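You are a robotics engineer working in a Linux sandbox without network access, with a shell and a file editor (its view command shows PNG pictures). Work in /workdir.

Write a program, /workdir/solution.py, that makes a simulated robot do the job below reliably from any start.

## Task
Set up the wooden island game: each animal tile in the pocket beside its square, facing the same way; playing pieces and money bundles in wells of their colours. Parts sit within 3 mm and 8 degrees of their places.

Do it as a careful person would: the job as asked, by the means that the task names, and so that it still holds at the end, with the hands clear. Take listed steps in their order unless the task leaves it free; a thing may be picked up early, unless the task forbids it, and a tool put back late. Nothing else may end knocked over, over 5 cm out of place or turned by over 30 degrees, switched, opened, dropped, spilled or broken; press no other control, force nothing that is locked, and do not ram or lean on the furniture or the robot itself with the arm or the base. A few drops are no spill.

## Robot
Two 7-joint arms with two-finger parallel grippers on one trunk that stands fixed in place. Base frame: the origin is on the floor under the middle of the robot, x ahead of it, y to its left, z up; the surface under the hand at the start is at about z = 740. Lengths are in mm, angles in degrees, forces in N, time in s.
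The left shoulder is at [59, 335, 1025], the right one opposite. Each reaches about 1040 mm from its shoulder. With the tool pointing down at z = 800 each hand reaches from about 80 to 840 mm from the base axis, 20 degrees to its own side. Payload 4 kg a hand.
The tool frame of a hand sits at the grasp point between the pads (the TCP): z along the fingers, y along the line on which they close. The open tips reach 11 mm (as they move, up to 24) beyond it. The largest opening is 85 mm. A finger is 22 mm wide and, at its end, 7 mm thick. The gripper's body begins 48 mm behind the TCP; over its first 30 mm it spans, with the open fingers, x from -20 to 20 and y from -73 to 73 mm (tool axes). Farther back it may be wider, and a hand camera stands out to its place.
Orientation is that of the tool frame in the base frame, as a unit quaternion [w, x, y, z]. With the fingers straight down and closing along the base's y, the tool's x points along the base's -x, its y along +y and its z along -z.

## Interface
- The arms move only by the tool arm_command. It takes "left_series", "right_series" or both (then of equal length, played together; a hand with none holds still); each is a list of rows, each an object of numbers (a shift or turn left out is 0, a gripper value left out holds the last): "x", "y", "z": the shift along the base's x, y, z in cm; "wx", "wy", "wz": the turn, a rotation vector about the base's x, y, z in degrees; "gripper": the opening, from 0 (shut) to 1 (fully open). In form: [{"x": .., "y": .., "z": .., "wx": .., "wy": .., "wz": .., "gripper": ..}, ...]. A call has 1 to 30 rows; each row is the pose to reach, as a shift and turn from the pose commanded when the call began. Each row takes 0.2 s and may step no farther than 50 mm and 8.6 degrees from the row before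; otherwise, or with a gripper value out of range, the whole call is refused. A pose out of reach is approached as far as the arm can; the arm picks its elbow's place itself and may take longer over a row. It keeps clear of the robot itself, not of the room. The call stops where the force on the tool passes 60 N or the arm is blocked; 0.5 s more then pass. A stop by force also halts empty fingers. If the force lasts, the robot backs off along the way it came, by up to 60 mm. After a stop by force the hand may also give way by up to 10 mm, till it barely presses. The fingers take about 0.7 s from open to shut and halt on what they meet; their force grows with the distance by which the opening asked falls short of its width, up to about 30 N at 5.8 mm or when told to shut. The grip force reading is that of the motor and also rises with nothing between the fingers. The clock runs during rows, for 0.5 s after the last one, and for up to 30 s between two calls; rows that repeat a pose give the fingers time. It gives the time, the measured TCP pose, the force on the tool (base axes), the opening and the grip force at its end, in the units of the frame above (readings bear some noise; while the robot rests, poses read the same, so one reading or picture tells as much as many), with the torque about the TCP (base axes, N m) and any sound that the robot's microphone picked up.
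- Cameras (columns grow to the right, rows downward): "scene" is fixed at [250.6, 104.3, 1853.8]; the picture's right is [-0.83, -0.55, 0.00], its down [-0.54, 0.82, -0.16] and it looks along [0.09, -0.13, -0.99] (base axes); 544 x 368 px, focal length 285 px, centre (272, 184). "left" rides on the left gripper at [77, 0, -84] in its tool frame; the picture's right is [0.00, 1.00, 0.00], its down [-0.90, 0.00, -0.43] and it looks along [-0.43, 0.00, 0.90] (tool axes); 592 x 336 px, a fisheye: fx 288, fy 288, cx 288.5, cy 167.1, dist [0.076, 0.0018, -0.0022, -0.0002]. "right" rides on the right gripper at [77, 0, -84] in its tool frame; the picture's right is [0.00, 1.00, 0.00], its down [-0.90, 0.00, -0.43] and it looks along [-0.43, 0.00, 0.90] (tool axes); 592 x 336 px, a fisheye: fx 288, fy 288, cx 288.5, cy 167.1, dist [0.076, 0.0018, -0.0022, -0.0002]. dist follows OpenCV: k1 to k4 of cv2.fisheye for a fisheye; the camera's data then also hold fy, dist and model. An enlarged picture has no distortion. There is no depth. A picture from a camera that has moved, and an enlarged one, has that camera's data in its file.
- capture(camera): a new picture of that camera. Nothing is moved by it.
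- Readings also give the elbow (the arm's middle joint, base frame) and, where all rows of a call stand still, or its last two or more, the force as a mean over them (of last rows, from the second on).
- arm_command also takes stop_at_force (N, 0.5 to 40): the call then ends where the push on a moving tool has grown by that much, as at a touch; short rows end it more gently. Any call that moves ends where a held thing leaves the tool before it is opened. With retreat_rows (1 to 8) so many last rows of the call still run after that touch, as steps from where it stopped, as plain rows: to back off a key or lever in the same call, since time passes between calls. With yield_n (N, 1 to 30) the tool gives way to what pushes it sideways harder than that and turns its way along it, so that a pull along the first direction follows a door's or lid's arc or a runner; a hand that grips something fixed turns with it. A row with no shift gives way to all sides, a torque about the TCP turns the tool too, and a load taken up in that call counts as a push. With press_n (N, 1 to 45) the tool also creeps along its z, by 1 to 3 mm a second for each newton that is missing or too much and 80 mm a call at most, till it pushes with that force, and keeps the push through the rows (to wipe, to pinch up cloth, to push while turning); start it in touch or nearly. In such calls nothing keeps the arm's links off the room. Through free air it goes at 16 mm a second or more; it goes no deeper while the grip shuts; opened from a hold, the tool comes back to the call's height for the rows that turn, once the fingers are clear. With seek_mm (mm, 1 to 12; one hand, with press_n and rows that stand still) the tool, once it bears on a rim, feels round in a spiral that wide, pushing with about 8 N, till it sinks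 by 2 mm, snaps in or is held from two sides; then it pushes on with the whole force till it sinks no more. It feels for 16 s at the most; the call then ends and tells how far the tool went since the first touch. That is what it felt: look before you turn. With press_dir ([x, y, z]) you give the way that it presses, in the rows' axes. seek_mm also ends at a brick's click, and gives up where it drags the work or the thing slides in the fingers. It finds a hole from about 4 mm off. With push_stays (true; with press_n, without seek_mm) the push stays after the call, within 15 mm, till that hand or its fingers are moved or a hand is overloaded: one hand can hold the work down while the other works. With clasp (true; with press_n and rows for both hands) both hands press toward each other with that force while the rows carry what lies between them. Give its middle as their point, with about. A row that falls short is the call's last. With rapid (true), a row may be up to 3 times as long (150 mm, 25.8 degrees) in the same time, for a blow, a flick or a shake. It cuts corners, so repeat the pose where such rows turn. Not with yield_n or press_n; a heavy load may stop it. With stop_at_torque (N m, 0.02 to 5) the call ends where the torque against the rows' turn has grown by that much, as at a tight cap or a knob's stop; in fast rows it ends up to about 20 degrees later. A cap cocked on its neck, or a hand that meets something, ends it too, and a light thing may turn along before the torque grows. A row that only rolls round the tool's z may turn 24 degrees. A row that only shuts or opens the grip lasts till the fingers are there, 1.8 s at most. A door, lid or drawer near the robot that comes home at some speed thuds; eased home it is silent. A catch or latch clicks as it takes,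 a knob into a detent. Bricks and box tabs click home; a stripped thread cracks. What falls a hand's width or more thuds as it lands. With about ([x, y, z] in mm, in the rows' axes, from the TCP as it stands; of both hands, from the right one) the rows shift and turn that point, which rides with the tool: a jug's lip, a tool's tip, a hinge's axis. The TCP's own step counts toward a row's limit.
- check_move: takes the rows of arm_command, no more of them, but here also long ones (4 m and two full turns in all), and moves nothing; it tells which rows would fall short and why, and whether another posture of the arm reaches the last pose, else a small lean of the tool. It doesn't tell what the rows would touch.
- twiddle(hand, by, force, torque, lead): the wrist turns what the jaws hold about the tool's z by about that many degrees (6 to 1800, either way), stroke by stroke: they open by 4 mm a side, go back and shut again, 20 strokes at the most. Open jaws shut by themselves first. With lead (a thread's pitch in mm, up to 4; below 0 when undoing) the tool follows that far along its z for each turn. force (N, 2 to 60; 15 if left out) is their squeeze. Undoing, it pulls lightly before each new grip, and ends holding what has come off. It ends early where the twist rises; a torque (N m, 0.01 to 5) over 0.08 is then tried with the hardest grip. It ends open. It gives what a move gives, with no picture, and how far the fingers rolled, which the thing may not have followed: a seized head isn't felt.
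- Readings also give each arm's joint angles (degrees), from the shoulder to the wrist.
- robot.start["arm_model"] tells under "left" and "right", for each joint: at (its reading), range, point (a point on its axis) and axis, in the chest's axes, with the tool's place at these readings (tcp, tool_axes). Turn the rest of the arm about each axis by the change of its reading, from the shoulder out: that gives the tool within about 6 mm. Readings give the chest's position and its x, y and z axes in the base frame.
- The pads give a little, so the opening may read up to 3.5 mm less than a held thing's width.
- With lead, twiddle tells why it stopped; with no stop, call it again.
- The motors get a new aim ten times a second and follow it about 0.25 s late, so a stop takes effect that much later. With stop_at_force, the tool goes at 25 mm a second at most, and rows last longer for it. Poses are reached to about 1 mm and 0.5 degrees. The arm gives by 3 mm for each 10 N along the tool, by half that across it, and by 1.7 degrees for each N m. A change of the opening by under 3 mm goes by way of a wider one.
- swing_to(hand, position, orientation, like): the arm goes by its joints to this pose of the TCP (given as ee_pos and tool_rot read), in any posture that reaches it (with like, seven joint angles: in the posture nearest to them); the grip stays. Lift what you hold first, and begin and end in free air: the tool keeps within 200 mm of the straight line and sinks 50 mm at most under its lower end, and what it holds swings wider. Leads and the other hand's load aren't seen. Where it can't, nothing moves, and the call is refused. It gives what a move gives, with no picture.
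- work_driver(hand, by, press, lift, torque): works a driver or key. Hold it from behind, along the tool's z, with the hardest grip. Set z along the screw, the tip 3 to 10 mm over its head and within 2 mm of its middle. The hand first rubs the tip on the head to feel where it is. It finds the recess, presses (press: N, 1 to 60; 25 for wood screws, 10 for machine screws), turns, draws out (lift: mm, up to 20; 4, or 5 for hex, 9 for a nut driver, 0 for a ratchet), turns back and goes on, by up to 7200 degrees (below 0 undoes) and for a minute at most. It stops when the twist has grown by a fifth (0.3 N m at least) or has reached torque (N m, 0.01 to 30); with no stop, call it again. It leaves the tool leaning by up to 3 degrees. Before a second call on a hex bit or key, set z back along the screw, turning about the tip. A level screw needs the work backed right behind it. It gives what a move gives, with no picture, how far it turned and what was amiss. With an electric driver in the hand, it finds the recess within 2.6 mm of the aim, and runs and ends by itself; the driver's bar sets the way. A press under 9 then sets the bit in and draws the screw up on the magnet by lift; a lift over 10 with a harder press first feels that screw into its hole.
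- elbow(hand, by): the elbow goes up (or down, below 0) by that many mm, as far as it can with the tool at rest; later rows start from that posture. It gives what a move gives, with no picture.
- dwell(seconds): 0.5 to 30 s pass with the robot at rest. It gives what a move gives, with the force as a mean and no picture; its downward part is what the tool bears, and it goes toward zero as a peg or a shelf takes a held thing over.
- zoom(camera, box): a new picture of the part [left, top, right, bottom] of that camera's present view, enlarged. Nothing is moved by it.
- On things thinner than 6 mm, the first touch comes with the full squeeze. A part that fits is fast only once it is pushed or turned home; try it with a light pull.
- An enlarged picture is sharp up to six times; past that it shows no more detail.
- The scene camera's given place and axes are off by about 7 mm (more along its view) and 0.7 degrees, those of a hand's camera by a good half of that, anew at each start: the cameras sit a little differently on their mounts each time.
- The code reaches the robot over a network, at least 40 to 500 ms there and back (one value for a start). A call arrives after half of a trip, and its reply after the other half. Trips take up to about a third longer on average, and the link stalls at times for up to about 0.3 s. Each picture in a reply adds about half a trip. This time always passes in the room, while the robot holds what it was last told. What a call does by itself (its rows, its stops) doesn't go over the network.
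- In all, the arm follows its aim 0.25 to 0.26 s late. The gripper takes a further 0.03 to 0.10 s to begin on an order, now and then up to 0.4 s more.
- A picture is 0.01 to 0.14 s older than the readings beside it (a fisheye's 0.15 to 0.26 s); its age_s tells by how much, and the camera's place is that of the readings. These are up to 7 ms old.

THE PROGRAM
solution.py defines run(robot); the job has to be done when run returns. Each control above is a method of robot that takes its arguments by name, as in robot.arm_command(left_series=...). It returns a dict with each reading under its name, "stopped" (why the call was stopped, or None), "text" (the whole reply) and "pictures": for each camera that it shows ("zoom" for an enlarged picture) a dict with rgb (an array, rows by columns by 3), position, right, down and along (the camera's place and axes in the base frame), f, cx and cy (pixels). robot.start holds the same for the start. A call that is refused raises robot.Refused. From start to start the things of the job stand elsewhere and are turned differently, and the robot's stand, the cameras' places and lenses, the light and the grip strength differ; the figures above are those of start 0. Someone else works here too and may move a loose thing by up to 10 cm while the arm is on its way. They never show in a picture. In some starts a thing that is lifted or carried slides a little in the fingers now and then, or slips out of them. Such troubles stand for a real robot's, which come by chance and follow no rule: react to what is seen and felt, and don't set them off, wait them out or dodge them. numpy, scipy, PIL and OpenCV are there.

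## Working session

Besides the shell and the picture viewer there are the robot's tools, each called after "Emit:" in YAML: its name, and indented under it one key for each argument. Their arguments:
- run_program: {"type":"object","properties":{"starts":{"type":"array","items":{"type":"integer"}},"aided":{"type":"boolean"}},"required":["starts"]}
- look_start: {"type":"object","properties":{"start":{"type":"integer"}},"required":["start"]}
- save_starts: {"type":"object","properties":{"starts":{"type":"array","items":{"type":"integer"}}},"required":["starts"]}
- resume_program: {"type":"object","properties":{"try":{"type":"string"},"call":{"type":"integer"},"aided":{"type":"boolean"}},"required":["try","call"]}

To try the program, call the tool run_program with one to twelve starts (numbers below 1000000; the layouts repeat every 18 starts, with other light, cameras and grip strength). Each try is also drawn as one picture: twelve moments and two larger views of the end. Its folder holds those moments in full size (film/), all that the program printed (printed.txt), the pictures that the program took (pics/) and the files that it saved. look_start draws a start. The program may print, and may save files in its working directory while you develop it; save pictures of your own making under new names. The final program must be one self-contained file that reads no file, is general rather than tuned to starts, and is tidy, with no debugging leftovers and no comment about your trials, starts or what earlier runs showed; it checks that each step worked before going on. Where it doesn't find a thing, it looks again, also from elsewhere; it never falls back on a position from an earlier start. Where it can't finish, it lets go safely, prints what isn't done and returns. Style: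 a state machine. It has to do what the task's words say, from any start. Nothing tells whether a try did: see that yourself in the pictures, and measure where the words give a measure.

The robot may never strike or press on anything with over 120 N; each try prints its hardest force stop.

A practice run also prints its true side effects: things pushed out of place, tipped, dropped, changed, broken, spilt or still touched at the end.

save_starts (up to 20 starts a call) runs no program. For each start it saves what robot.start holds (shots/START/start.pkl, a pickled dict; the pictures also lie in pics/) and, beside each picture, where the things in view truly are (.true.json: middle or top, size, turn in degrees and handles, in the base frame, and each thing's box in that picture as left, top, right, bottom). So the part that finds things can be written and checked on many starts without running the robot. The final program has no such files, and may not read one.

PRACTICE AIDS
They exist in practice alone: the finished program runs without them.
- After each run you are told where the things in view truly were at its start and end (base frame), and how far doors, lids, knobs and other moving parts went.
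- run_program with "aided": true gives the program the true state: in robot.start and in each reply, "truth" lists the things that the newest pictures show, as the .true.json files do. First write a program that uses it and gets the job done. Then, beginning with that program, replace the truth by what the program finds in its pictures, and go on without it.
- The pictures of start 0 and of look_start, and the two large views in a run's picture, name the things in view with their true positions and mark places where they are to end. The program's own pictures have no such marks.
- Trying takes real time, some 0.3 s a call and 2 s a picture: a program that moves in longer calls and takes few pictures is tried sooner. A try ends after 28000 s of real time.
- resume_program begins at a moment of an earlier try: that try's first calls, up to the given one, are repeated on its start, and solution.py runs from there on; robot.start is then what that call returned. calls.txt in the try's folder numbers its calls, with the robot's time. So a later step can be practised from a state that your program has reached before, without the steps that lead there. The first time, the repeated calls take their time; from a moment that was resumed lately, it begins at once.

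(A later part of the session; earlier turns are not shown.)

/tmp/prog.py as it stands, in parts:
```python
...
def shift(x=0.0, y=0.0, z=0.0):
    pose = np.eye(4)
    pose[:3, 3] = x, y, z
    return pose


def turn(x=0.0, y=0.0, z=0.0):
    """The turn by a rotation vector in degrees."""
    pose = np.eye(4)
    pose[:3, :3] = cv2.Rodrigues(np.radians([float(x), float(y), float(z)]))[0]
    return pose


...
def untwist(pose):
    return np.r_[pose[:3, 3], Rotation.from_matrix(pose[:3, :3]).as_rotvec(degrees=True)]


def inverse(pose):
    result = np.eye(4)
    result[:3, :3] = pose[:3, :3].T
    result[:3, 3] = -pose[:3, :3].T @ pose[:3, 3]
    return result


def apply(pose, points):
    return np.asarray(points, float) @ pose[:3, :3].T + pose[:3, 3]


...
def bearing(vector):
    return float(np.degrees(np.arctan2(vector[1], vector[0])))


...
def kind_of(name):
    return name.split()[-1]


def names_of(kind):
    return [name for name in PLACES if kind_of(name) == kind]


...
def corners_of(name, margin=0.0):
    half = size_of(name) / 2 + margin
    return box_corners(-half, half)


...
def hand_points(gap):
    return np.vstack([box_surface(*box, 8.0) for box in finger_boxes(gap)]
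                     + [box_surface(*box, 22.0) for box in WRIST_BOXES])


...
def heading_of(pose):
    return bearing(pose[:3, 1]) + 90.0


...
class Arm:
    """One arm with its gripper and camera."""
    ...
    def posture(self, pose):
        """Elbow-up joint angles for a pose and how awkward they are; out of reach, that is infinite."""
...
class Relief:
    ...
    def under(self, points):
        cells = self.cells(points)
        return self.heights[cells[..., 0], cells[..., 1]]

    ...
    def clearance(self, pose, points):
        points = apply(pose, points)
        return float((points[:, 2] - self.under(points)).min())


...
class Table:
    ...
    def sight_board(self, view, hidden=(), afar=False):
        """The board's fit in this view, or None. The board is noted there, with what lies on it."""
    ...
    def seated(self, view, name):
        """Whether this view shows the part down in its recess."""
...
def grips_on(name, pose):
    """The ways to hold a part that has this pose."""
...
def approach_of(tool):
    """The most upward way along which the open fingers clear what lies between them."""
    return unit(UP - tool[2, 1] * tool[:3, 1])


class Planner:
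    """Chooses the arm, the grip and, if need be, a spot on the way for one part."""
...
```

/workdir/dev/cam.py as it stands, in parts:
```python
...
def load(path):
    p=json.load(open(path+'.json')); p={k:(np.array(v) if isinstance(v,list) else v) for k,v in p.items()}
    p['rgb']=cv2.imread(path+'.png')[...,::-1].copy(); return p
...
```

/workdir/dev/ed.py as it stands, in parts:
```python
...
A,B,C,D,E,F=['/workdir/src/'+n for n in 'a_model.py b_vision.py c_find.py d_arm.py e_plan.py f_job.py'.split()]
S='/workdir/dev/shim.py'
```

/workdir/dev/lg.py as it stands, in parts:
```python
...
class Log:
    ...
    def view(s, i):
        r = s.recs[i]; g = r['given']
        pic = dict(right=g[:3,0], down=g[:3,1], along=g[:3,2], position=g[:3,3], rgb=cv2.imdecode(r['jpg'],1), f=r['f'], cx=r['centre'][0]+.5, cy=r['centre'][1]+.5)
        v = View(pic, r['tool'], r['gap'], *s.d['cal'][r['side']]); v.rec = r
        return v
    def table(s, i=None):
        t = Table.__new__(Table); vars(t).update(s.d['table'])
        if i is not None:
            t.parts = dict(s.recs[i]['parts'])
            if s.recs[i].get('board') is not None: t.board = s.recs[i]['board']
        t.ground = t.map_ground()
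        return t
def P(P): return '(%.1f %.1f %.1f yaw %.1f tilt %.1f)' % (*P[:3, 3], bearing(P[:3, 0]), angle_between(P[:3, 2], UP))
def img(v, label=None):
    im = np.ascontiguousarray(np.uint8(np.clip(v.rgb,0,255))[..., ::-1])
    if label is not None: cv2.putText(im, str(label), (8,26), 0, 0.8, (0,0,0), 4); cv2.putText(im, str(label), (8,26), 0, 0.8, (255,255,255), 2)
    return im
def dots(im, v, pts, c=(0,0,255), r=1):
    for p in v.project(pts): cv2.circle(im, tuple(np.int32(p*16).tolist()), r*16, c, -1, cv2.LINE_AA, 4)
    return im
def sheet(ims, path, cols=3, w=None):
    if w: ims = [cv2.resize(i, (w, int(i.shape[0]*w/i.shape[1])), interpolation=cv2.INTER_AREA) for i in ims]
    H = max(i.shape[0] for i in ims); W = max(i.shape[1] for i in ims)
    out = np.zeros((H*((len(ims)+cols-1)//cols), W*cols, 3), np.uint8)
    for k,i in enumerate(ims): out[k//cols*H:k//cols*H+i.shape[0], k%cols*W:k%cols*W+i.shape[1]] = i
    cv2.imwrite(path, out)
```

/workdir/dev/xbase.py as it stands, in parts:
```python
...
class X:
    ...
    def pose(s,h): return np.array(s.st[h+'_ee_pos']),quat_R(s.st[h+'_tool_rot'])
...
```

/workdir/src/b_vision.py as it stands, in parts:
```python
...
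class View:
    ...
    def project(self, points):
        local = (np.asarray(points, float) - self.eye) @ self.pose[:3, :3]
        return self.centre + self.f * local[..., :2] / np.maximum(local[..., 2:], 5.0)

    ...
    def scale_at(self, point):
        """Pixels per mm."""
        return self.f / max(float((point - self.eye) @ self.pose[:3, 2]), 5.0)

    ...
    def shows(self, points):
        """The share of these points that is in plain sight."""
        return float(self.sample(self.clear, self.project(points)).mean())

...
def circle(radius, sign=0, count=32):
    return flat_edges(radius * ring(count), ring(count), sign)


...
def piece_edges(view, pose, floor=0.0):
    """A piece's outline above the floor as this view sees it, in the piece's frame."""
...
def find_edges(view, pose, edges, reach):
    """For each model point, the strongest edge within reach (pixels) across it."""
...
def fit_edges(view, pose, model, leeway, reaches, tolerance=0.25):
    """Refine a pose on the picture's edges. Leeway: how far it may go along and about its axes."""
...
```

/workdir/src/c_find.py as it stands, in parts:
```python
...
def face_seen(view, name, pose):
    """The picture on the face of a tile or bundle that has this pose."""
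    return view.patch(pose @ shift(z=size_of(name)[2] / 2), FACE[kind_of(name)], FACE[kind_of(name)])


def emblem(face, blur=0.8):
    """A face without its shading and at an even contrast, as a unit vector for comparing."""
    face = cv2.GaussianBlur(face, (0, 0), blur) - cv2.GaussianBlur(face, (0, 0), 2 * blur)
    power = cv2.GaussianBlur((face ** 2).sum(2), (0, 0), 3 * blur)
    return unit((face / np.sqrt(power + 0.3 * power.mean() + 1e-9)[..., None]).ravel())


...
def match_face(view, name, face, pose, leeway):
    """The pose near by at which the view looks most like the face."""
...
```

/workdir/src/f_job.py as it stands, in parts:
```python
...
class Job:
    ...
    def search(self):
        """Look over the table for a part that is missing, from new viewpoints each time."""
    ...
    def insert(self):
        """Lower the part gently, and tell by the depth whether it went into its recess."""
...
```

```bash
cd /workdir; cat > /tmp/o5.py <<'EOF'
import sys,time; sys.path.insert(0,'/workdir/dev')
from lg import *
ims=[]
for run in ('runs/010_start0','runs/010_start6'):
    L=Log(run); last=None
    for i,r in enumerate(L.recs):
        if r['held'] is not None and kind_of(r['name'])=='piece':
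            if L.recs[i-1]['held'] is None or len(ims)>=99:
                v=L.view(i); pose=r['tool']@r['held']
                im=img(v); 
                im=np.uint8(255*(im/255.)**0.6)
                c=np.int32(v.project(pose[:3,3])); s=3
                im=cv2.resize(im,None,fx=s,fy=s,interpolation=cv2.INTER_CUBIC)
                for p in v.project(apply(pose,piece_edges(v,pose).points)): cv2.circle(im,tuple(np.int32((p+.5)*s).tolist()),1,(0,255,255),-1)
                im=im[max(0,(c[1]-85)*s):(c[1]+85)*s,(c[0]-55)*s:(c[0]+55)*s].copy()
                cv2.putText(im,'%s %d'%(run[-2:],i),(8,26),0,0.8,(255,255,255),2)
                ims.append(im); print(run,i,r['name'],P(pose),pose[:3,3]-r['truth'][r['name']]['centre'], r['gap'], v.scale_at(pose[:3,3]))
sheet(ims,'pics/s1.png',5)
EOF
python3 /tmp/o5.py
```

```text
runs/010_start0 55 red playing piece (375.9 -118.4 792.1 yaw 0.0 tilt 0.0) [ 0.93 -0.44  0.13] 17.8 3.662874272902875
runs/010_start0 58 green playing piece (334.9 -123.1 790.5 yaw -0.0 tilt 0.0) [-0.12  0.89 -1.47] 17.7 3.631429872165775
runs/010_start0 63 blue playing piece (334.8 -164.2 790.6 yaw -0.5 tilt 0.2) [-0.15  0.77 -0.38] 17.5 3.7023215504182225
runs/010_start0 66 yellow playing piece (379.1 -165.9 792.4 yaw -0.5 tilt 0.1) [ 0.06  0.14 -0.58] 17.5 3.6237419772728683
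runs/010_start0 78 yellow playing piece (377.0 -166.1 791.7 yaw 29.5 tilt 0.3) [-0.01 -1.08 -0.27] 17.6 3.5914942226164333
runs/010_start6 54 yellow playing piece (427.6 -214.4 791.6 yaw -0.2 tilt 0.2) [-0.41  0.63 -0.36] 18.0 3.417887942813468
runs/010_start6 65 blue playing piece (382.7 -215.2 790.0 yaw 0.0 tilt 0.0) [-1.28 -0.18 -0.95] 17.6 3.358027003112625
runs/010_start6 69 red playing piece (427.6 -169.9 791.4 yaw 0.0 tilt 0.0) [-0.42  0.12 -0.55] 17.5 3.3924025256668577
runs/010_start6 81 red playing piece (426.9 -172.1 793.7 yaw -0.4 tilt 0.1) [-0.1  -0.06 -0.25] 17.0 3.3897679077889196
```

View /workdir/pics/s1.png

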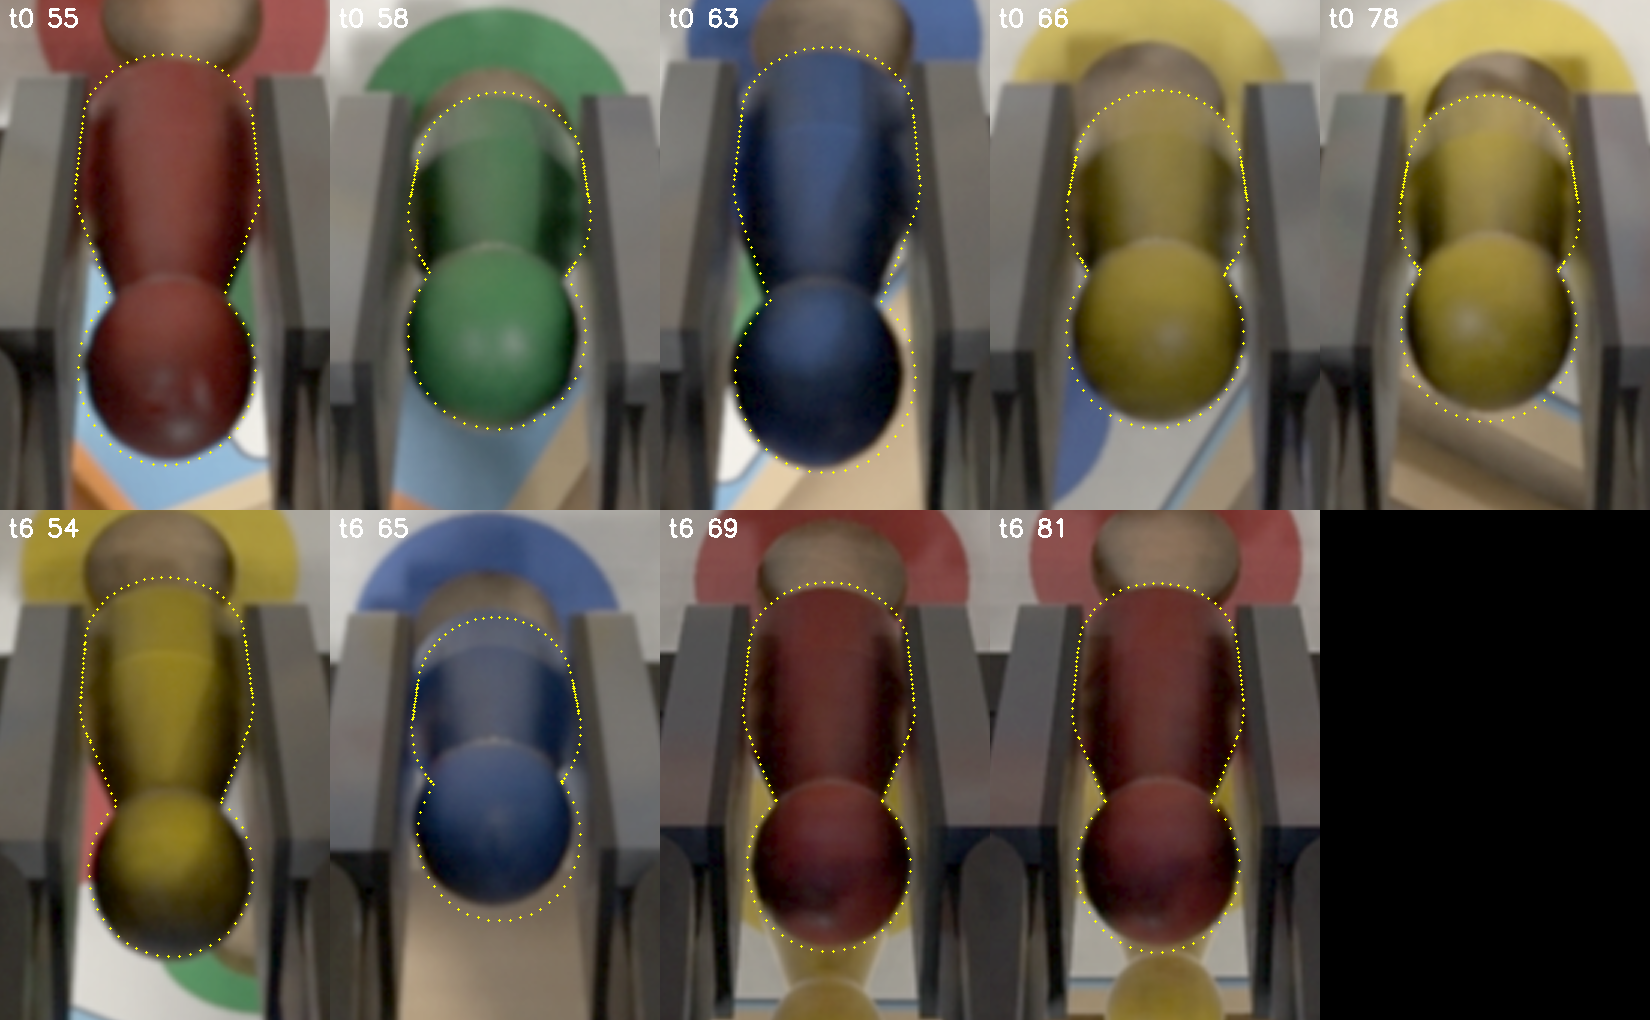

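```bash
cd /workdir; cat > /tmp/o6.py <<'EOF'
import sys,time; sys.path.insert(0,'/workdir/dev')
from lg import *
L=Log('runs/010_start6')
name='green playing piece'
idx=[i for i,r in enumerate(L.recs) if r['name']==name]
print(idx)
T=L.table(idx[1]+1); print(T.parts.keys())
pose=T.parts[name]; print(P(pose), pose[:3,:3])
class R: 
    start=pickle.load(open('/workdir/shots/6/start.pkl','rb'))
arms=[Arm(R,'right'),Arm(R,'left')]
pl=Planner(T,arms,name,[])
for g in grips_on(name,pose):
    tool=pose@g.tool
    print(tool, heading_of(tool))
    print('clear',pl.tight.clearance(tool,hand_points(18)), [pl.tight.clearance(shift(*b*approach_of(tool))@tool,hand_points(31)) for b in (0,12,30)], [a.posture(tool) for a in arms])
    pts=apply(tool,hand_points(31)); d=pts[:,2]-pl.tight.under(pts); k=np.argsort(d)[:5]; print(hand_points(31)[k], pts[k], d[k])
ims=[]
for i in idx[:3]:
    v=L.view(i); ims.append(dots(img(v,i),v,apply(pose,piece_edges(v,pose).points),(0,255,255)))
sheet(ims,'pics/s1.png',3)
print([P(b) for b in T.bins],[P(b) for b in T.trays])
EOF
python3 /tmp/o6.py
```

```text
[67, 83, 97, 98, 99, 100, 101, 102, 103, 104, 105, 106]
dict_keys(['green turtle tile', 'red beetle tile', 'grey heron tile', 'yellow fish tile', 'purple squid tile', 'black hen tile', 'purple money bundle', 'red playing piece', 'green money bundle', 'orange carp tile', 'blue whale tile', 'pink moth tile', 'teal starfish tile', 'blue money bundle', 'yellow playing piece', 'pink money bundle', 'beige crab tile', 'brown snail tile', 'blue playing piece', 'green playing piece'])
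(546.6 -471.9 748.1 yaw 80.8 tilt 90.4) [[ 0.    1.   -0.02]
 [ 0.01 -0.02 -1.  ]
 [-1.    0.   -0.01]]
[[  -0.02   -1.      0.01  546.58]
 [  -0.9     0.02    0.43 -473.12]
 [  -0.43    0.     -0.9   767.06]
 [   0.      0.      0.      1.  ]] 268.95582254186013
clear 0.9262552929084222 [-12.350125654433327, -0.35012565444537813, 17.64987434553666] [(array([-41.27,  55.55, -21.99,  82.78,  -5.78,  55.23, -60.68]), 0.0), (None, inf)]
[[ 20.   -47.5  -18.59]
 [ 13.33 -47.5  -18.59]
 [  6.67 -47.5  -18.59]
 [ 20.   -47.5  -25.93]
 [  0.   -47.5  -18.59]] [[ 593.6  -500.02  775.3 ]
 [ 593.71 -493.99  778.15]
 [ 593.82 -487.97  781.01]
 [ 593.54 -503.16  781.93]
 [ 593.93 -481.95  783.86]] [-12.35  -9.5   -6.64  -5.71  -3.79]
['(746.0 480.0 787.6 yaw 0.0 tilt 0.0)', '(745.4 -537.5 787.6 yaw -2.0 tilt 0.0)'] ['(514.0 -342.0 748.6 yaw 0.0 tilt 0.0)', '(512.0 284.0 748.6 yaw 0.0 tilt 0.0)']
```

View /workdir/pics/s1.png

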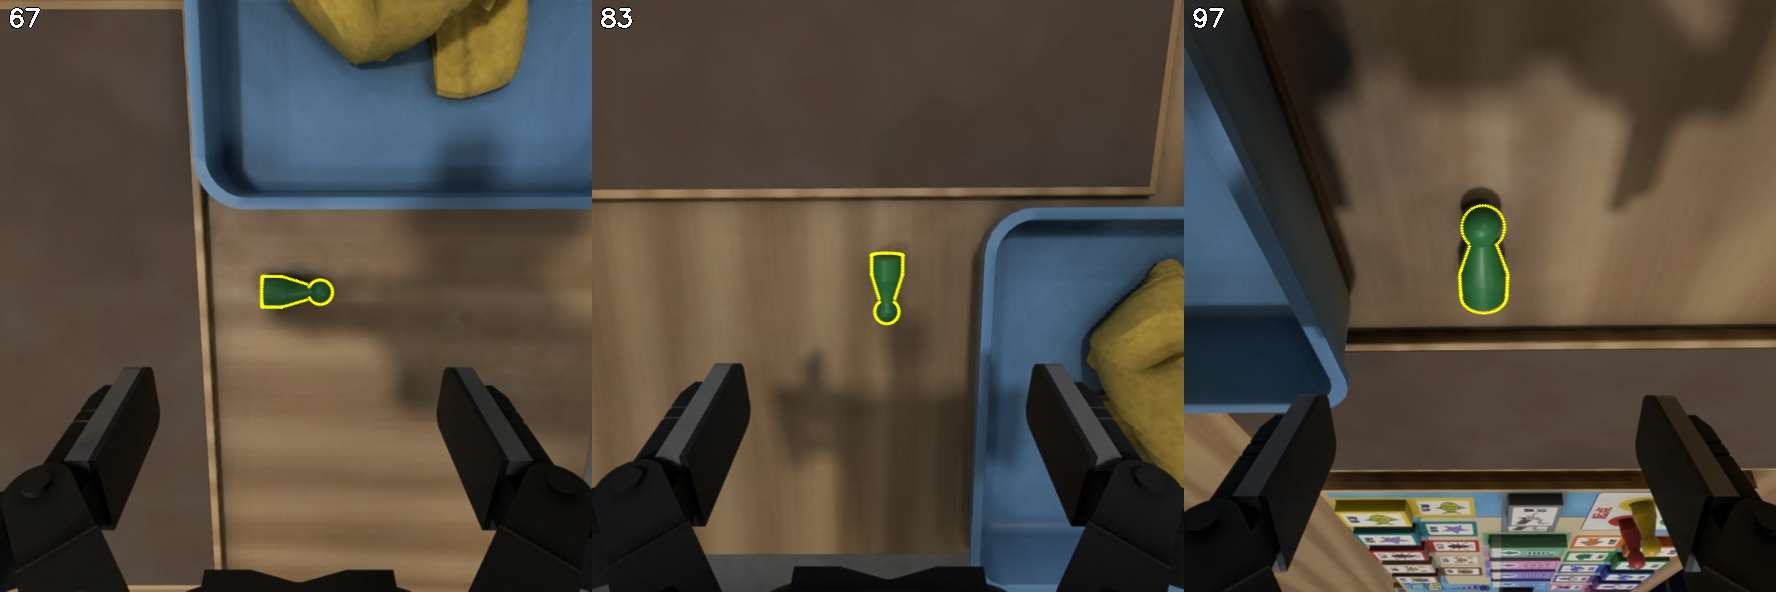

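```bash
cd /workdir; cat > /tmp/o7.py <<'EOF'
import sys,time; sys.path.insert(0,'/workdir/dev')
from lg import *
for R in (7.2,6.95):
  prog.HEAD=(R,13.3+7.2-R)
  print('R',R)
  for run in ('runs/010_start0','runs/010_start6'):
    L=Log(run); held=None
    for i,r in enumerate(L.recs):
        if r['held'] is not None and kind_of(r['name'])=='piece':
            first=L.recs[i-1]['held'] is None
            if first: held=r['held']
            elif R>7: continue
            v=L.view(i); g=r['tool']@held
            g=g@turn(z=bearing(g[:3,:3].T@v.tool[:3,1])-90)
            a=fit_edges(v,g,piece_edges,(0.03,0.1,0.5,0.03,0.03,0),(1.5,0.8,0.5))
            b=fit_edges(v,g,piece_edges,(0.1,0.1,1,0.1,1,0),(2.5,1.5,0.8,0.5))
            print(run[-2:],i,'*' if first else ' ',r['name'][:6],'prior err',g[:3,:3].T@(g[:3,3]-r['truth'][r['name']]['centre']),'z only',untwist(inverse(g)@a.pose)[:3],'%.2f %.2f'%(a.support,a.seen),' lean',untwist(inverse(g)@b.pose)[:5],'%.2f %.2f'%(b.support,b.seen))
EOF
python3 /tmp/o7.py
```

```text
R 7.2
t0 55 * red pl prior err [-1.02 -0.08  0.13] z only [-0.    0.   -0.35] 0.51 0.33  lean [ 0.02  0.05 -0.06  0.01 -1.63] 0.85 0.32
t0 58 * green  prior err [ 0.83 -0.34 -1.47] z only [-0.   -0.01 -0.1 ] 0.56 0.29  lean [ 0.01 -0.02  0.14 -0.   -0.78] 0.73 0.29
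t0 63 * blue p prior err [ 0.75 -0.25 -0.37] z only [ 0.    0.   -0.04] 0.29 0.30  lean [ 0.01 -0.01 -0.02 -0.   -0.99] 0.50 0.29
t0 66 * yellow prior err [-0.12 -0.1  -0.58] z only [-0.   -0.01 -0.32] 0.72 0.28  lean [-0.01  0.   -0.4  -0.01 -0.32] 0.84 0.28
t0 78 * yellow prior err [ 0.94 -0.54 -0.26] z only [-0.01 -0.02 -0.59] 0.59 0.28  lean [-0.02 -0.   -1.19 -0.01 -0.55] 1.00 0.29
t6 54 * yellow prior err [ 0.75  0.05 -0.36] z only [ 0.   -0.    0.45] 0.50 0.30  lean [ 0.03 -0.01  0.74  0.   -1.26] 0.79 0.30
t6 65 * blue p prior err [ 1.28  0.18 -0.95] z only [-0.    0.02 -0.15] 0.13 0.27  lean [-0.04 -0.   -1.91 -0.    0.06] 0.48 0.27
t6 69 * red pl prior err [-0.12 -0.42 -0.55] z only [-0.    0.01 -0.39] 0.53 0.29  lean [ 0.01  0.01 -0.08 -0.   -1.47] 0.72 0.26
t6 81 * red pl prior err [ 0.06 -0.1  -0.25] z only [0.   0.01 0.49] 0.79 0.24  lean [ 0.02  0.02 -0.28  0.   -1.57] 0.96 0.23
R 6.95
t0 55 * red pl prior err [-1.02 -0.08  0.13] z only [-0.    0.01 -0.27] 0.53 0.34  lean [ 0.02  0.07  0.02  0.   -1.54] 0.90 0.34
t0 58 * green  prior err [ 0.83 -0.34 -1.47] z only [ 0.   -0.02  0.09] 0.64 0.31  lean [ 0.01 -0.03  0.32 -0.   -0.66] 0.74 0.29
t0 59   green  prior err [ 0.47  0.31 -1.32] z only [ 0.   -0.01  0.35] 0.51 0.31  lean [ 0.01 -0.02  0.56  0.   -0.21] 0.54 0.31
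t0 60   green  prior err [ 0.57 -0.46 -0.94] z only [ 0.   -0.04  0.09] 0.89 0.31  lean [ 0.   -0.04  0.14 -0.   -0.2 ] 0.84 0.31
t0 63 * blue p prior err [ 0.75 -0.25 -0.37] z only [ 0.   -0.    0.09] 0.38 0.31  lean [ 0.01 -0.01  0.11 -0.   -0.78] 0.50 0.30
t0 66 * yellow prior err [-0.12 -0.1  -0.58] z only [-0.  -0.  -0.2] 0.76 0.29  lean [-0.    0.01 -0.28 -0.01 -0.2 ] 0.85 0.29
t0 67   yellow prior err [ 0.05  0.37 -0.88] z only [-0.   -0.01 -0.17] 0.64 0.28  lean [ 0.   -0.02 -0.02  0.   -0.5 ] 0.88 0.29
t0 68   yellow prior err [0.11 0.07 0.07] z only [-0.   -0.03 -0.01] 0.65 0.29  lean [ 0.01 -0.04  0.24  0.   -0.69] 0.80 0.30
t0 69   yellow prior err [0.34 0.03 0.11] z only [ 0.    0.02 -0.1 ] 0.78 0.31  lean [ 0.01 -0.01  0.02 -0.01 -0.47] 0.88 0.29
t0 70   yellow prior err [ 0.46 -0.02 -0.17] z only [-0.   -0.02 -0.07] 0.70 0.28  lean [-0.   -0.02 -0.13  0.    0.18] 0.62 0.29
t0 71   yellow prior err [ 0.07 -0.26 -0.13] z only [-0.   -0.01 -0.37] 0.69 0.30  lean [ 0.   -0.01 -0.16 -0.01 -0.68] 0.91 0.30
t0 72   yellow prior err [-0.27 -0.1  -1.  ] z only [ 0.    0.   -0.02] 0.80 0.30  lean [ 0.    0.   -0.05 -0.01 -0.28] 0.83 0.31
t0 73   yellow prior err [ 0.02  0.23 -0.05] z only [-0.   -0.02  0.04] 0.73 0.28  lean [-0.01 -0.02 -0.05  0.    0.26] 0.70 0.28
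t0 74   yellow prior err [-0.49  0.1  -0.13] z only [-0.  -0.  -0.1] 0.64 0.28  lean [ 0.01 -0.02  0.14 -0.01 -0.72] 0.91 0.28
t0 75   yellow prior err [ 0.48 -0.09 -0.57] z only [-0.    0.   -0.13] 0.67 0.31  lean [ 0.01 -0.01  0.1  -0.01 -0.74] 0.84 0.31
t0 76   yellow prior err [-0.3   0.1  -0.32] z only [0.   0.   0.08] 0.33 0.28  lean [ 0.02 -0.01  0.37 -0.01 -0.98] 0.90 0.27
t0 78 * yellow prior err [ 0.94 -0.54 -0.26] z only [-0.   -0.03 -0.82] 0.75 0.31  lean [-0.02  0.01 -0.99 -0.01 -0.36] 0.94 0.29
t0 79   yellow prior err [ 0.8   0.01 -0.5 ] z only [-0.01 -0.01 -0.86] 0.65 0.29  lean [-0.03  0.03 -1.12 -0.   -0.41] 0.91 0.30
t0 80   yellow prior err [0.66 0.43 0.29] z only [-0.    0.01 -0.55] 0.68 0.29  lean [-0.01  0.04 -0.66  0.   -0.46] 0.91 0.29
t0 81   yellow prior err [ 0.35 -0.33 -0.62] z only [-0.    0.02 -0.48] 0.75 0.28  lean [-0.01  0.03 -0.55 -0.   -0.16] 0.81 0.28
t0 82   yellow prior err [0.76 0.53 0.03] z only [-0.    0.02 -0.79] 0.91 0.29  lean [-0.01  0.01 -0.79  0.01 -0.32] 0.97 0.28
t0 83   yellow prior err [ 0.96  0.05 -0.76] z only [-0.   -0.01 -0.33] 0.97 0.31  lean [-0.01 -0.02 -0.36  0.01 -0.23] 0.97 0.31
t6 54 * yellow prior err [ 0.75  0.05 -0.36] z only [0.   0.01 0.56] 0.54 0.32  lean [ 0.02 -0.01  0.83 -0.   -1.19] 0.82 0.30
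t6 55   yellow prior err [ 1.19 -0.23 -1.14] z only [0.   0.   0.53] 0.36 0.30  lean [ 0.05  0.02  0.88 -0.01 -1.36] 0.89 0.30
t6 56   yellow prior err [ 0.72 -0.2  -0.51] z only [0.   0.   0.04] 0.50 0.31  lean [ 0.01 -0.02  0.15 -0.   -0.88] 0.77 0.30
t6 57   yellow prior err [ 1.4  -0.13 -1.21] z only [0.   0.01 0.35] 0.41 0.32  lean [ 0.01 -0.01  0.6  -0.01 -1.04] 0.85 0.31
t6 58   yellow prior err [ 1.5  -0.04  6.78] z only [-0.   -0.01 -0.21] 0.19 0.24  lean [-0.23  0.02 -3.51  0.    1.21] 0.36 0.26
t6 59   yellow prior err [1.14 0.38 6.87] z only [0. 0. 0.] 0.00 0.00  lean [-0.25  0.   -3.7   0.    1.62] 0.37 0.27
t6 60   yellow prior err [ 1.23 -0.22  6.04] z only [-0.  -0.  -0.4] 0.00 0.00  lean [-0.21  0.01 -3.33  0.    0.95] 0.31 0.28
t6 61   yellow prior err [2.04 0.   6.15] z only [0. 0. 0.] 0.00 0.00  lean [-0.17  0.   -3.88  0.    1.06] 0.42 0.28
t6 62   yellow prior err [ 1.56 -0.3   6.91] z only [0. 0. 0.] 0.00 0.00  lean [-0.24  0.03 -3.7   0.    0.62] 0.31 0.27
t6 65 * blue p prior err [ 1.28  0.18 -0.95] z only [-0.    0.03 -0.3 ] 0.16 0.27  lean [-0.04 -0.   -1.81  0.    0.06] 0.47 0.28
t6 69 * red pl prior err [-0.12 -0.42 -0.55] z only [-0.    0.02 -0.37] 0.56 0.29  lean [ 0.02  0.01 -0.05 -0.   -1.5 ] 0.78 0.29
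t6 70   red pl prior err [-0.04  0.05 -0.52] z only [ 0.   -0.01 -0.09] 0.53 0.29  lean [ 0.  -0.  -0.2  0.  -1. ] 0.78 0.29
t6 71   red pl prior err [ 0.6  -0.05 -0.96] z only [ 0.    0.01 -0.  ] 0.37 0.28  lean [ 0.02 -0.01  0.4  -0.01 -1.38] 0.89 0.28
t6 72   red pl prior err [-0.35 -0.72 -0.71] z only [-0.   -0.   -0.13] 0.21 0.24  lean [ 0.01 -0.01  0.11 -0.   -1.38] 0.81 0.22
t6 73   red pl prior err [ 0.42  0.34 -0.77] z only [-0.    0.02 -0.17] 0.50 0.23  lean [ 0.01  0.02  0.14 -0.   -1.21] 0.66 0.23
t6 74   red pl prior err [ 0.41  0.32 -0.28] z only [ 0.   -0.    0.17] 0.40 0.24  lean [ 0.01 -0.01  0.56 -0.   -1.13] 0.90 0.24
t6 75   red pl prior err [-0.35 -0.42 -0.31] z only [-0.    0.02 -0.27] 0.59 0.24  lean [ 0.01  0.02 -0.04  0.   -0.83] 0.59 0.23
t6 76   red pl prior err [ 0.2  -0.21 -0.49] z only [ 0.    0.01 -0.03] 0.61 0.23  lean [ 0.01 -0.02 -0.3  -0.   -1.33] 0.93 0.22
t6 77   red pl prior err [ 0.05 -0.12 -0.96] z only [-0.   -0.   -0.25] 0.24 0.24  lean [ 0.01  0.   -0.05 -0.01 -1.47] 0.97 0.24
t6 78   red pl prior err [-0.33 -0.3  -0.23] z only [-0.    0.01 -0.36] 0.45 0.24  lean [ 0.01  0.   -0.07 -0.   -1.38] 0.97 0.23
t6 79   red pl prior err [ 0.24  0.04 -0.34] z only [-0.    0.01 -0.09] 0.38 0.23  lean [ 0.02  0.01  0.48  0.   -1.88] 0.86 0.23
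t6 81 * red pl prior err [ 0.06 -0.1  -0.25] z only [-0.    0.   -0.51] 0.45 0.25  lean [ 0.01  0.02 -0.23  0.   -1.51] 1.00 0.25
```

```bash
cd /workdir; cat > /tmp/o8.py <<'EOF'
import sys,time; sys.path.insert(0,'/workdir/dev')
from lg import *
data=[]
for run in ('runs/010_start0','runs/010_start6'):
    L=Log(run); held=None
    for i,r in enumerate(L.recs):
        if r['held'] is not None and kind_of(r['name'])=='piece':
            first=L.recs[i-1]['held'] is None
            if first: held=r['held']
            if run[-1]=='6' and 58<=i<=62: continue
            if not first and i%3: continue
            v=L.view(i); g=r['tool']@held
            data.append((v,g@turn(z=bearing(g[:3,:3].T@v.tool[:3,1])-90)))
# residuals per group
rows=[]
for v,g in data:
    f=fit_edges(v,g,piece_edges,(0.03,0.15,0.5,0.03,0.03,0),(1.5,0.8,0.8))
    e=piece_edges(v,f.pose); s=v.scale_at(g[:3,3])
    t,ac,found,vis=find_edges(v,f.pose,e,0.9*s)
    res=(t-np.sum(ac*v.project(apply(f.pose,e.points)),1))/s
    z=e.points[:,2]; x=e.points[:,0]; y=e.points[:,1]
    grp=[(z<-20)&(np.abs(y)<5),(z>6.6)&(np.abs(y)<4),(z>6.6)&(np.abs(y)>6),(z>-9)&(z<6)]
    rows.append([np.median(res[m&found]) if (m&found).sum()>2 else np.nan for m in grp])
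    print(np.array(rows[-1]),[int((m&found).sum()) for m in grp], untwist(inverse(g)@f.pose)[2].round(2))
print(np.nanmean(rows,0))
EOF
python3 /tmp/o8.py
```

```text
[-0.55 -0.04   nan   nan] [12, 9, 0, 2] -0.37
[-0.33 -0.08   nan   nan] [12, 9, 0, 0] -0.08
[-0.12 -0.01   nan   nan] [12, 9, 0, 0] -0.11
[-0.39 -0.29   nan  0.65] [12, 9, 0, 3] -0.1
[-0.09 -0.13   nan   nan] [12, 9, 0, 0] -0.39
[-0.17 -0.03   nan   nan] [12, 9, 0, 0] -0.31
[-0.09 -0.12   nan   nan] [12, 9, 0, 0] -0.2
[-0.08 -0.03   nan   nan] [12, 9, 0, 0] -0.37
[-0.07 -0.26   nan   nan] [12, 9, 0, 0] -1.0
[-0.01 -0.06   nan   nan] [12, 9, 0, 0] -0.78
[-0.53 -0.02   nan   nan] [12, 9, 0, 2] 0.47
[-0.45 -0.16   nan   nan] [12, 9, 0, 1] 0.25
[ 0.42 -0.65   nan   nan] [12, 9, 0, 0] -1.31
[-0.66 -0.19   nan   nan] [12, 9, 0, 0] -0.39
[-0.51 -0.34   nan   nan] [12, 9, 0, 0] -0.23
[-0.23 -0.04   nan   nan] [12, 9, 0, 0] -0.34
[-0.64 -0.06   nan   nan] [12, 9, 0, 0] -0.46
[-0.02 -0.01   nan   nan] [12, 9, 0, 0] 0.53
[-0.25 -0.14   nan  0.65]/tmp/o8.py:25: RuntimeWarning: Mean of empty slice
  print(np.nanmean(rows,0))
```

```bash
cd /workdir; cat > /tmp/o9.py <<'EOF'
import re,numpy as np,sys
for run in sys.argv[1:]:
    z={};dz=0;out=[];side=''
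    for l in open(run+'/printed.txt'):
        m=re.search(r'board \(\S+ \S+ (\S+)',l)
        if m: level=float(m[1])-16
        m=re.search(r'found (.*?) \(\S+ \S+ (\S+) yaw \S+ tilt (\S+)\)',l)
        if m: z[m[1]]=(float(m[2]),float(m[3]))
        m=re.search(r'view \d+ (\w+)',l)
        if m: side=m[1]
        m=re.search(r'GRIP (.*) try',l)
        if m: zz=z[m[1]]; dz=0; extra=0
        m=re.search(r'track .*\) \[\S+ \S+ (\S+)',l)
        if m: dz+=float(m[1])
        m=re.search(r' MISS ',l)
        if m: extra=1
        m=re.search(r' IN (.*) \[\S+ \S+ (\S+)',l)
        if m and not extra and zz[1]<4 and 'piece' not in m[1]:
            h=6.5 if 'tile' in m[1] else 8
            d=zz[0]-h-level; d-=9*(d>4.5)
            print(run[-7:],side,m[1][:14].ljust(14),'hover dz %.1f tilt %.1f  track dz %.1f | free %.1f  snapped %.1f'%(d,zz[1],dz,float(m[2]),float(m[2])-dz-d))
EOF
python3 /tmp/o9.py runs/010_start0 runs/010_start6
```

```text
_start0 left grey heron til hover dz 1.0 tilt 0.2  track dz -0.7 | free 0.4  snapped 0.1
_start0 right blue whale til hover dz 0.2 tilt 0.0  track dz -0.3 | free 0.2  snapped 0.3
_start0 right green turtle t hover dz 0.2 tilt 0.1  track dz -0.8 | free 0.3  snapped 0.9
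_start0 right purple squid t hover dz 0.2 tilt 0.2  track dz -0.2 | free 0.5  snapped 0.5
_start0 left beige crab til hover dz 0.4 tilt 0.2  track dz -0.1 | free 0.2  snapped -0.1
_start0 left brown snail ti hover dz 0.9 tilt 0.3  track dz -0.2 | free 0.4  snapped -0.3
_start0 left pink moth tile hover dz 0.5 tilt 0.1  track dz -0.5 | free -0.0  snapped 0.0
_start0 right yellow fish ti hover dz 0.2 tilt 0.3  track dz -0.4 | free 0.1  snapped 0.3
_start0 left blue money bun hover dz -0.2 tilt 0.3  track dz -0.2 | free -0.5  snapped -0.1
_start0 left pink money bun hover dz -0.1 tilt 0.4  track dz -0.2 | free 1.8  snapped 2.1
_start0 right purple money b hover dz -0.8 tilt 0.7  track dz -0.3 | free -0.5  snapped 0.6
_start6 right grey heron til hover dz -0.3 tilt 0.3  track dz -0.1 | free 1.2  snapped 1.6
_start6 right green turtle t hover dz -0.5 tilt 0.1  track dz -5.3 | free 0.0  snapped 5.8
_start6 left orange carp ti hover dz 1.5 tilt 0.4  track dz -0.3 | free 0.4  snapped -0.8
_start6 left blue whale til hover dz 1.4 tilt 0.2  track dz -0.8 | free 0.4  snapped -0.2
_start6 right teal starfish  hover dz -0.6 tilt 0.4  track dz 0.4 | free -0.2  snapped 0.0
_start6 right purple squid t hover dz -0.5 tilt 0.2  track dz 0.1 | free 0.7  snapped 1.1
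_start6 right red beetle til hover dz -0.4 tilt 0.3  track dz -0.5 | free 0.3  snapped 1.2
_start6 right yellow fish ti hover dz -0.3 tilt 0.2  track dz 0.1 | free -0.3  snapped -0.1
_start6 left beige crab til hover dz 0.9 tilt 0.1  track dz -0.4 | free -1.4  snapped -1.9
_start6 left brown snail ti hover dz 8.0 tilt 0.2  track dz -0.1 | free 0.2  snapped -7.7
_start6 right green money bu hover dz -1.2 tilt 0.1  track dz -0.9 | free -1.2  snapped 0.9
_start6 left blue money bun hover dz 0.5 tilt 0.3  track dz -0.8 | free -0.3  snapped 0.0
_start6 left pink money bun hover dz 0.3 tilt 0.3  track dz -1.3 | free -0.7  snapped 0.3
```

```bash
cd /workdir; grep -n "NOT SEATED" runs/010_start*/printed.txt; cat > /tmp/o10.py <<'EOF'
import sys,time; sys.path.insert(0,'/workdir/dev')
from lg import *
L=Log('runs/010_start6'); name='blue money bundle'
ims=[]
for i in range(101,110):
    v=L.view(i); T=L.table(i)
    T.sight_board(v)
    for name in names_of('bundle'):
        seat=T.seat(name)
        if v.shows(apply(seat,corners_of(name)))<0.99: continue
        p=match_face(v,name,T.faces[name],seat,(3,3,3,5,5,5))
        print(i,name,untwist(inverse(seat)@p), '%.2f'%float(emblem(face_seen(v,name,p))@emblem(T.faces[name])), T.seated(v,name))
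    if i in (105,108,109): ims.append(img(v,i))
f=np.hstack([np.uint8(np.clip(np.exp(T.faces[n])-6,0,255))[...,::-1] for n in names_of('bundle')])
ims.append(cv2.resize(f,None,fx=4,fy=4))
sheet(ims,'pics/s1.png',4,w=450)
EOF
python3 /tmp/o10.py
```

```text
runs/010_start6/printed.txt:1019:1123.8    NOT SEATED blue money bundle 
runs/010_start6/printed.txt:1030:1128.2    NOT SEATED blue money bundle 
runs/010_start6/printed.txt:1040:1140.5    NOT SEATED blue money bundle 
101 green money bundle [-0.7   4.82 -1.2   0.77 -0.21  0.22] 0.52 False
103 green money bundle [-0.33  0.09 -1.39  1.12  0.74  0.4 ] 0.94 True
103 pink money bundle [-0.25  0.93 -1.35  0.51  0.49  0.23] 0.93 True
104 green money bundle [-0.18 -0.19 -0.46  0.36 -0.81  0.06] 0.93 True
105 blue money bundle [ 1.75  1.39  2.36 -0.83 -1.67  0.43] 0.92 False
106 purple money bundle [-0.31 -0.41 -1.6  -0.63  0.4  -0.31] 0.95 True
106 blue money bundle [-0.74  0.83  0.08 -2.01  1.62 -0.37] 0.92 False
108 blue money bundle [ 0.46  0.88  0.79  0.11 -1.64 -0.04] 0.93 False
109 purple money bundle [-0.5  -0.54 -1.61 -0.48  0.05 -0.32] 0.94 True
109 blue money bundle [-0.41  0.83 -0.66 -1.41 -0.65  0.34] 0.90 True
```

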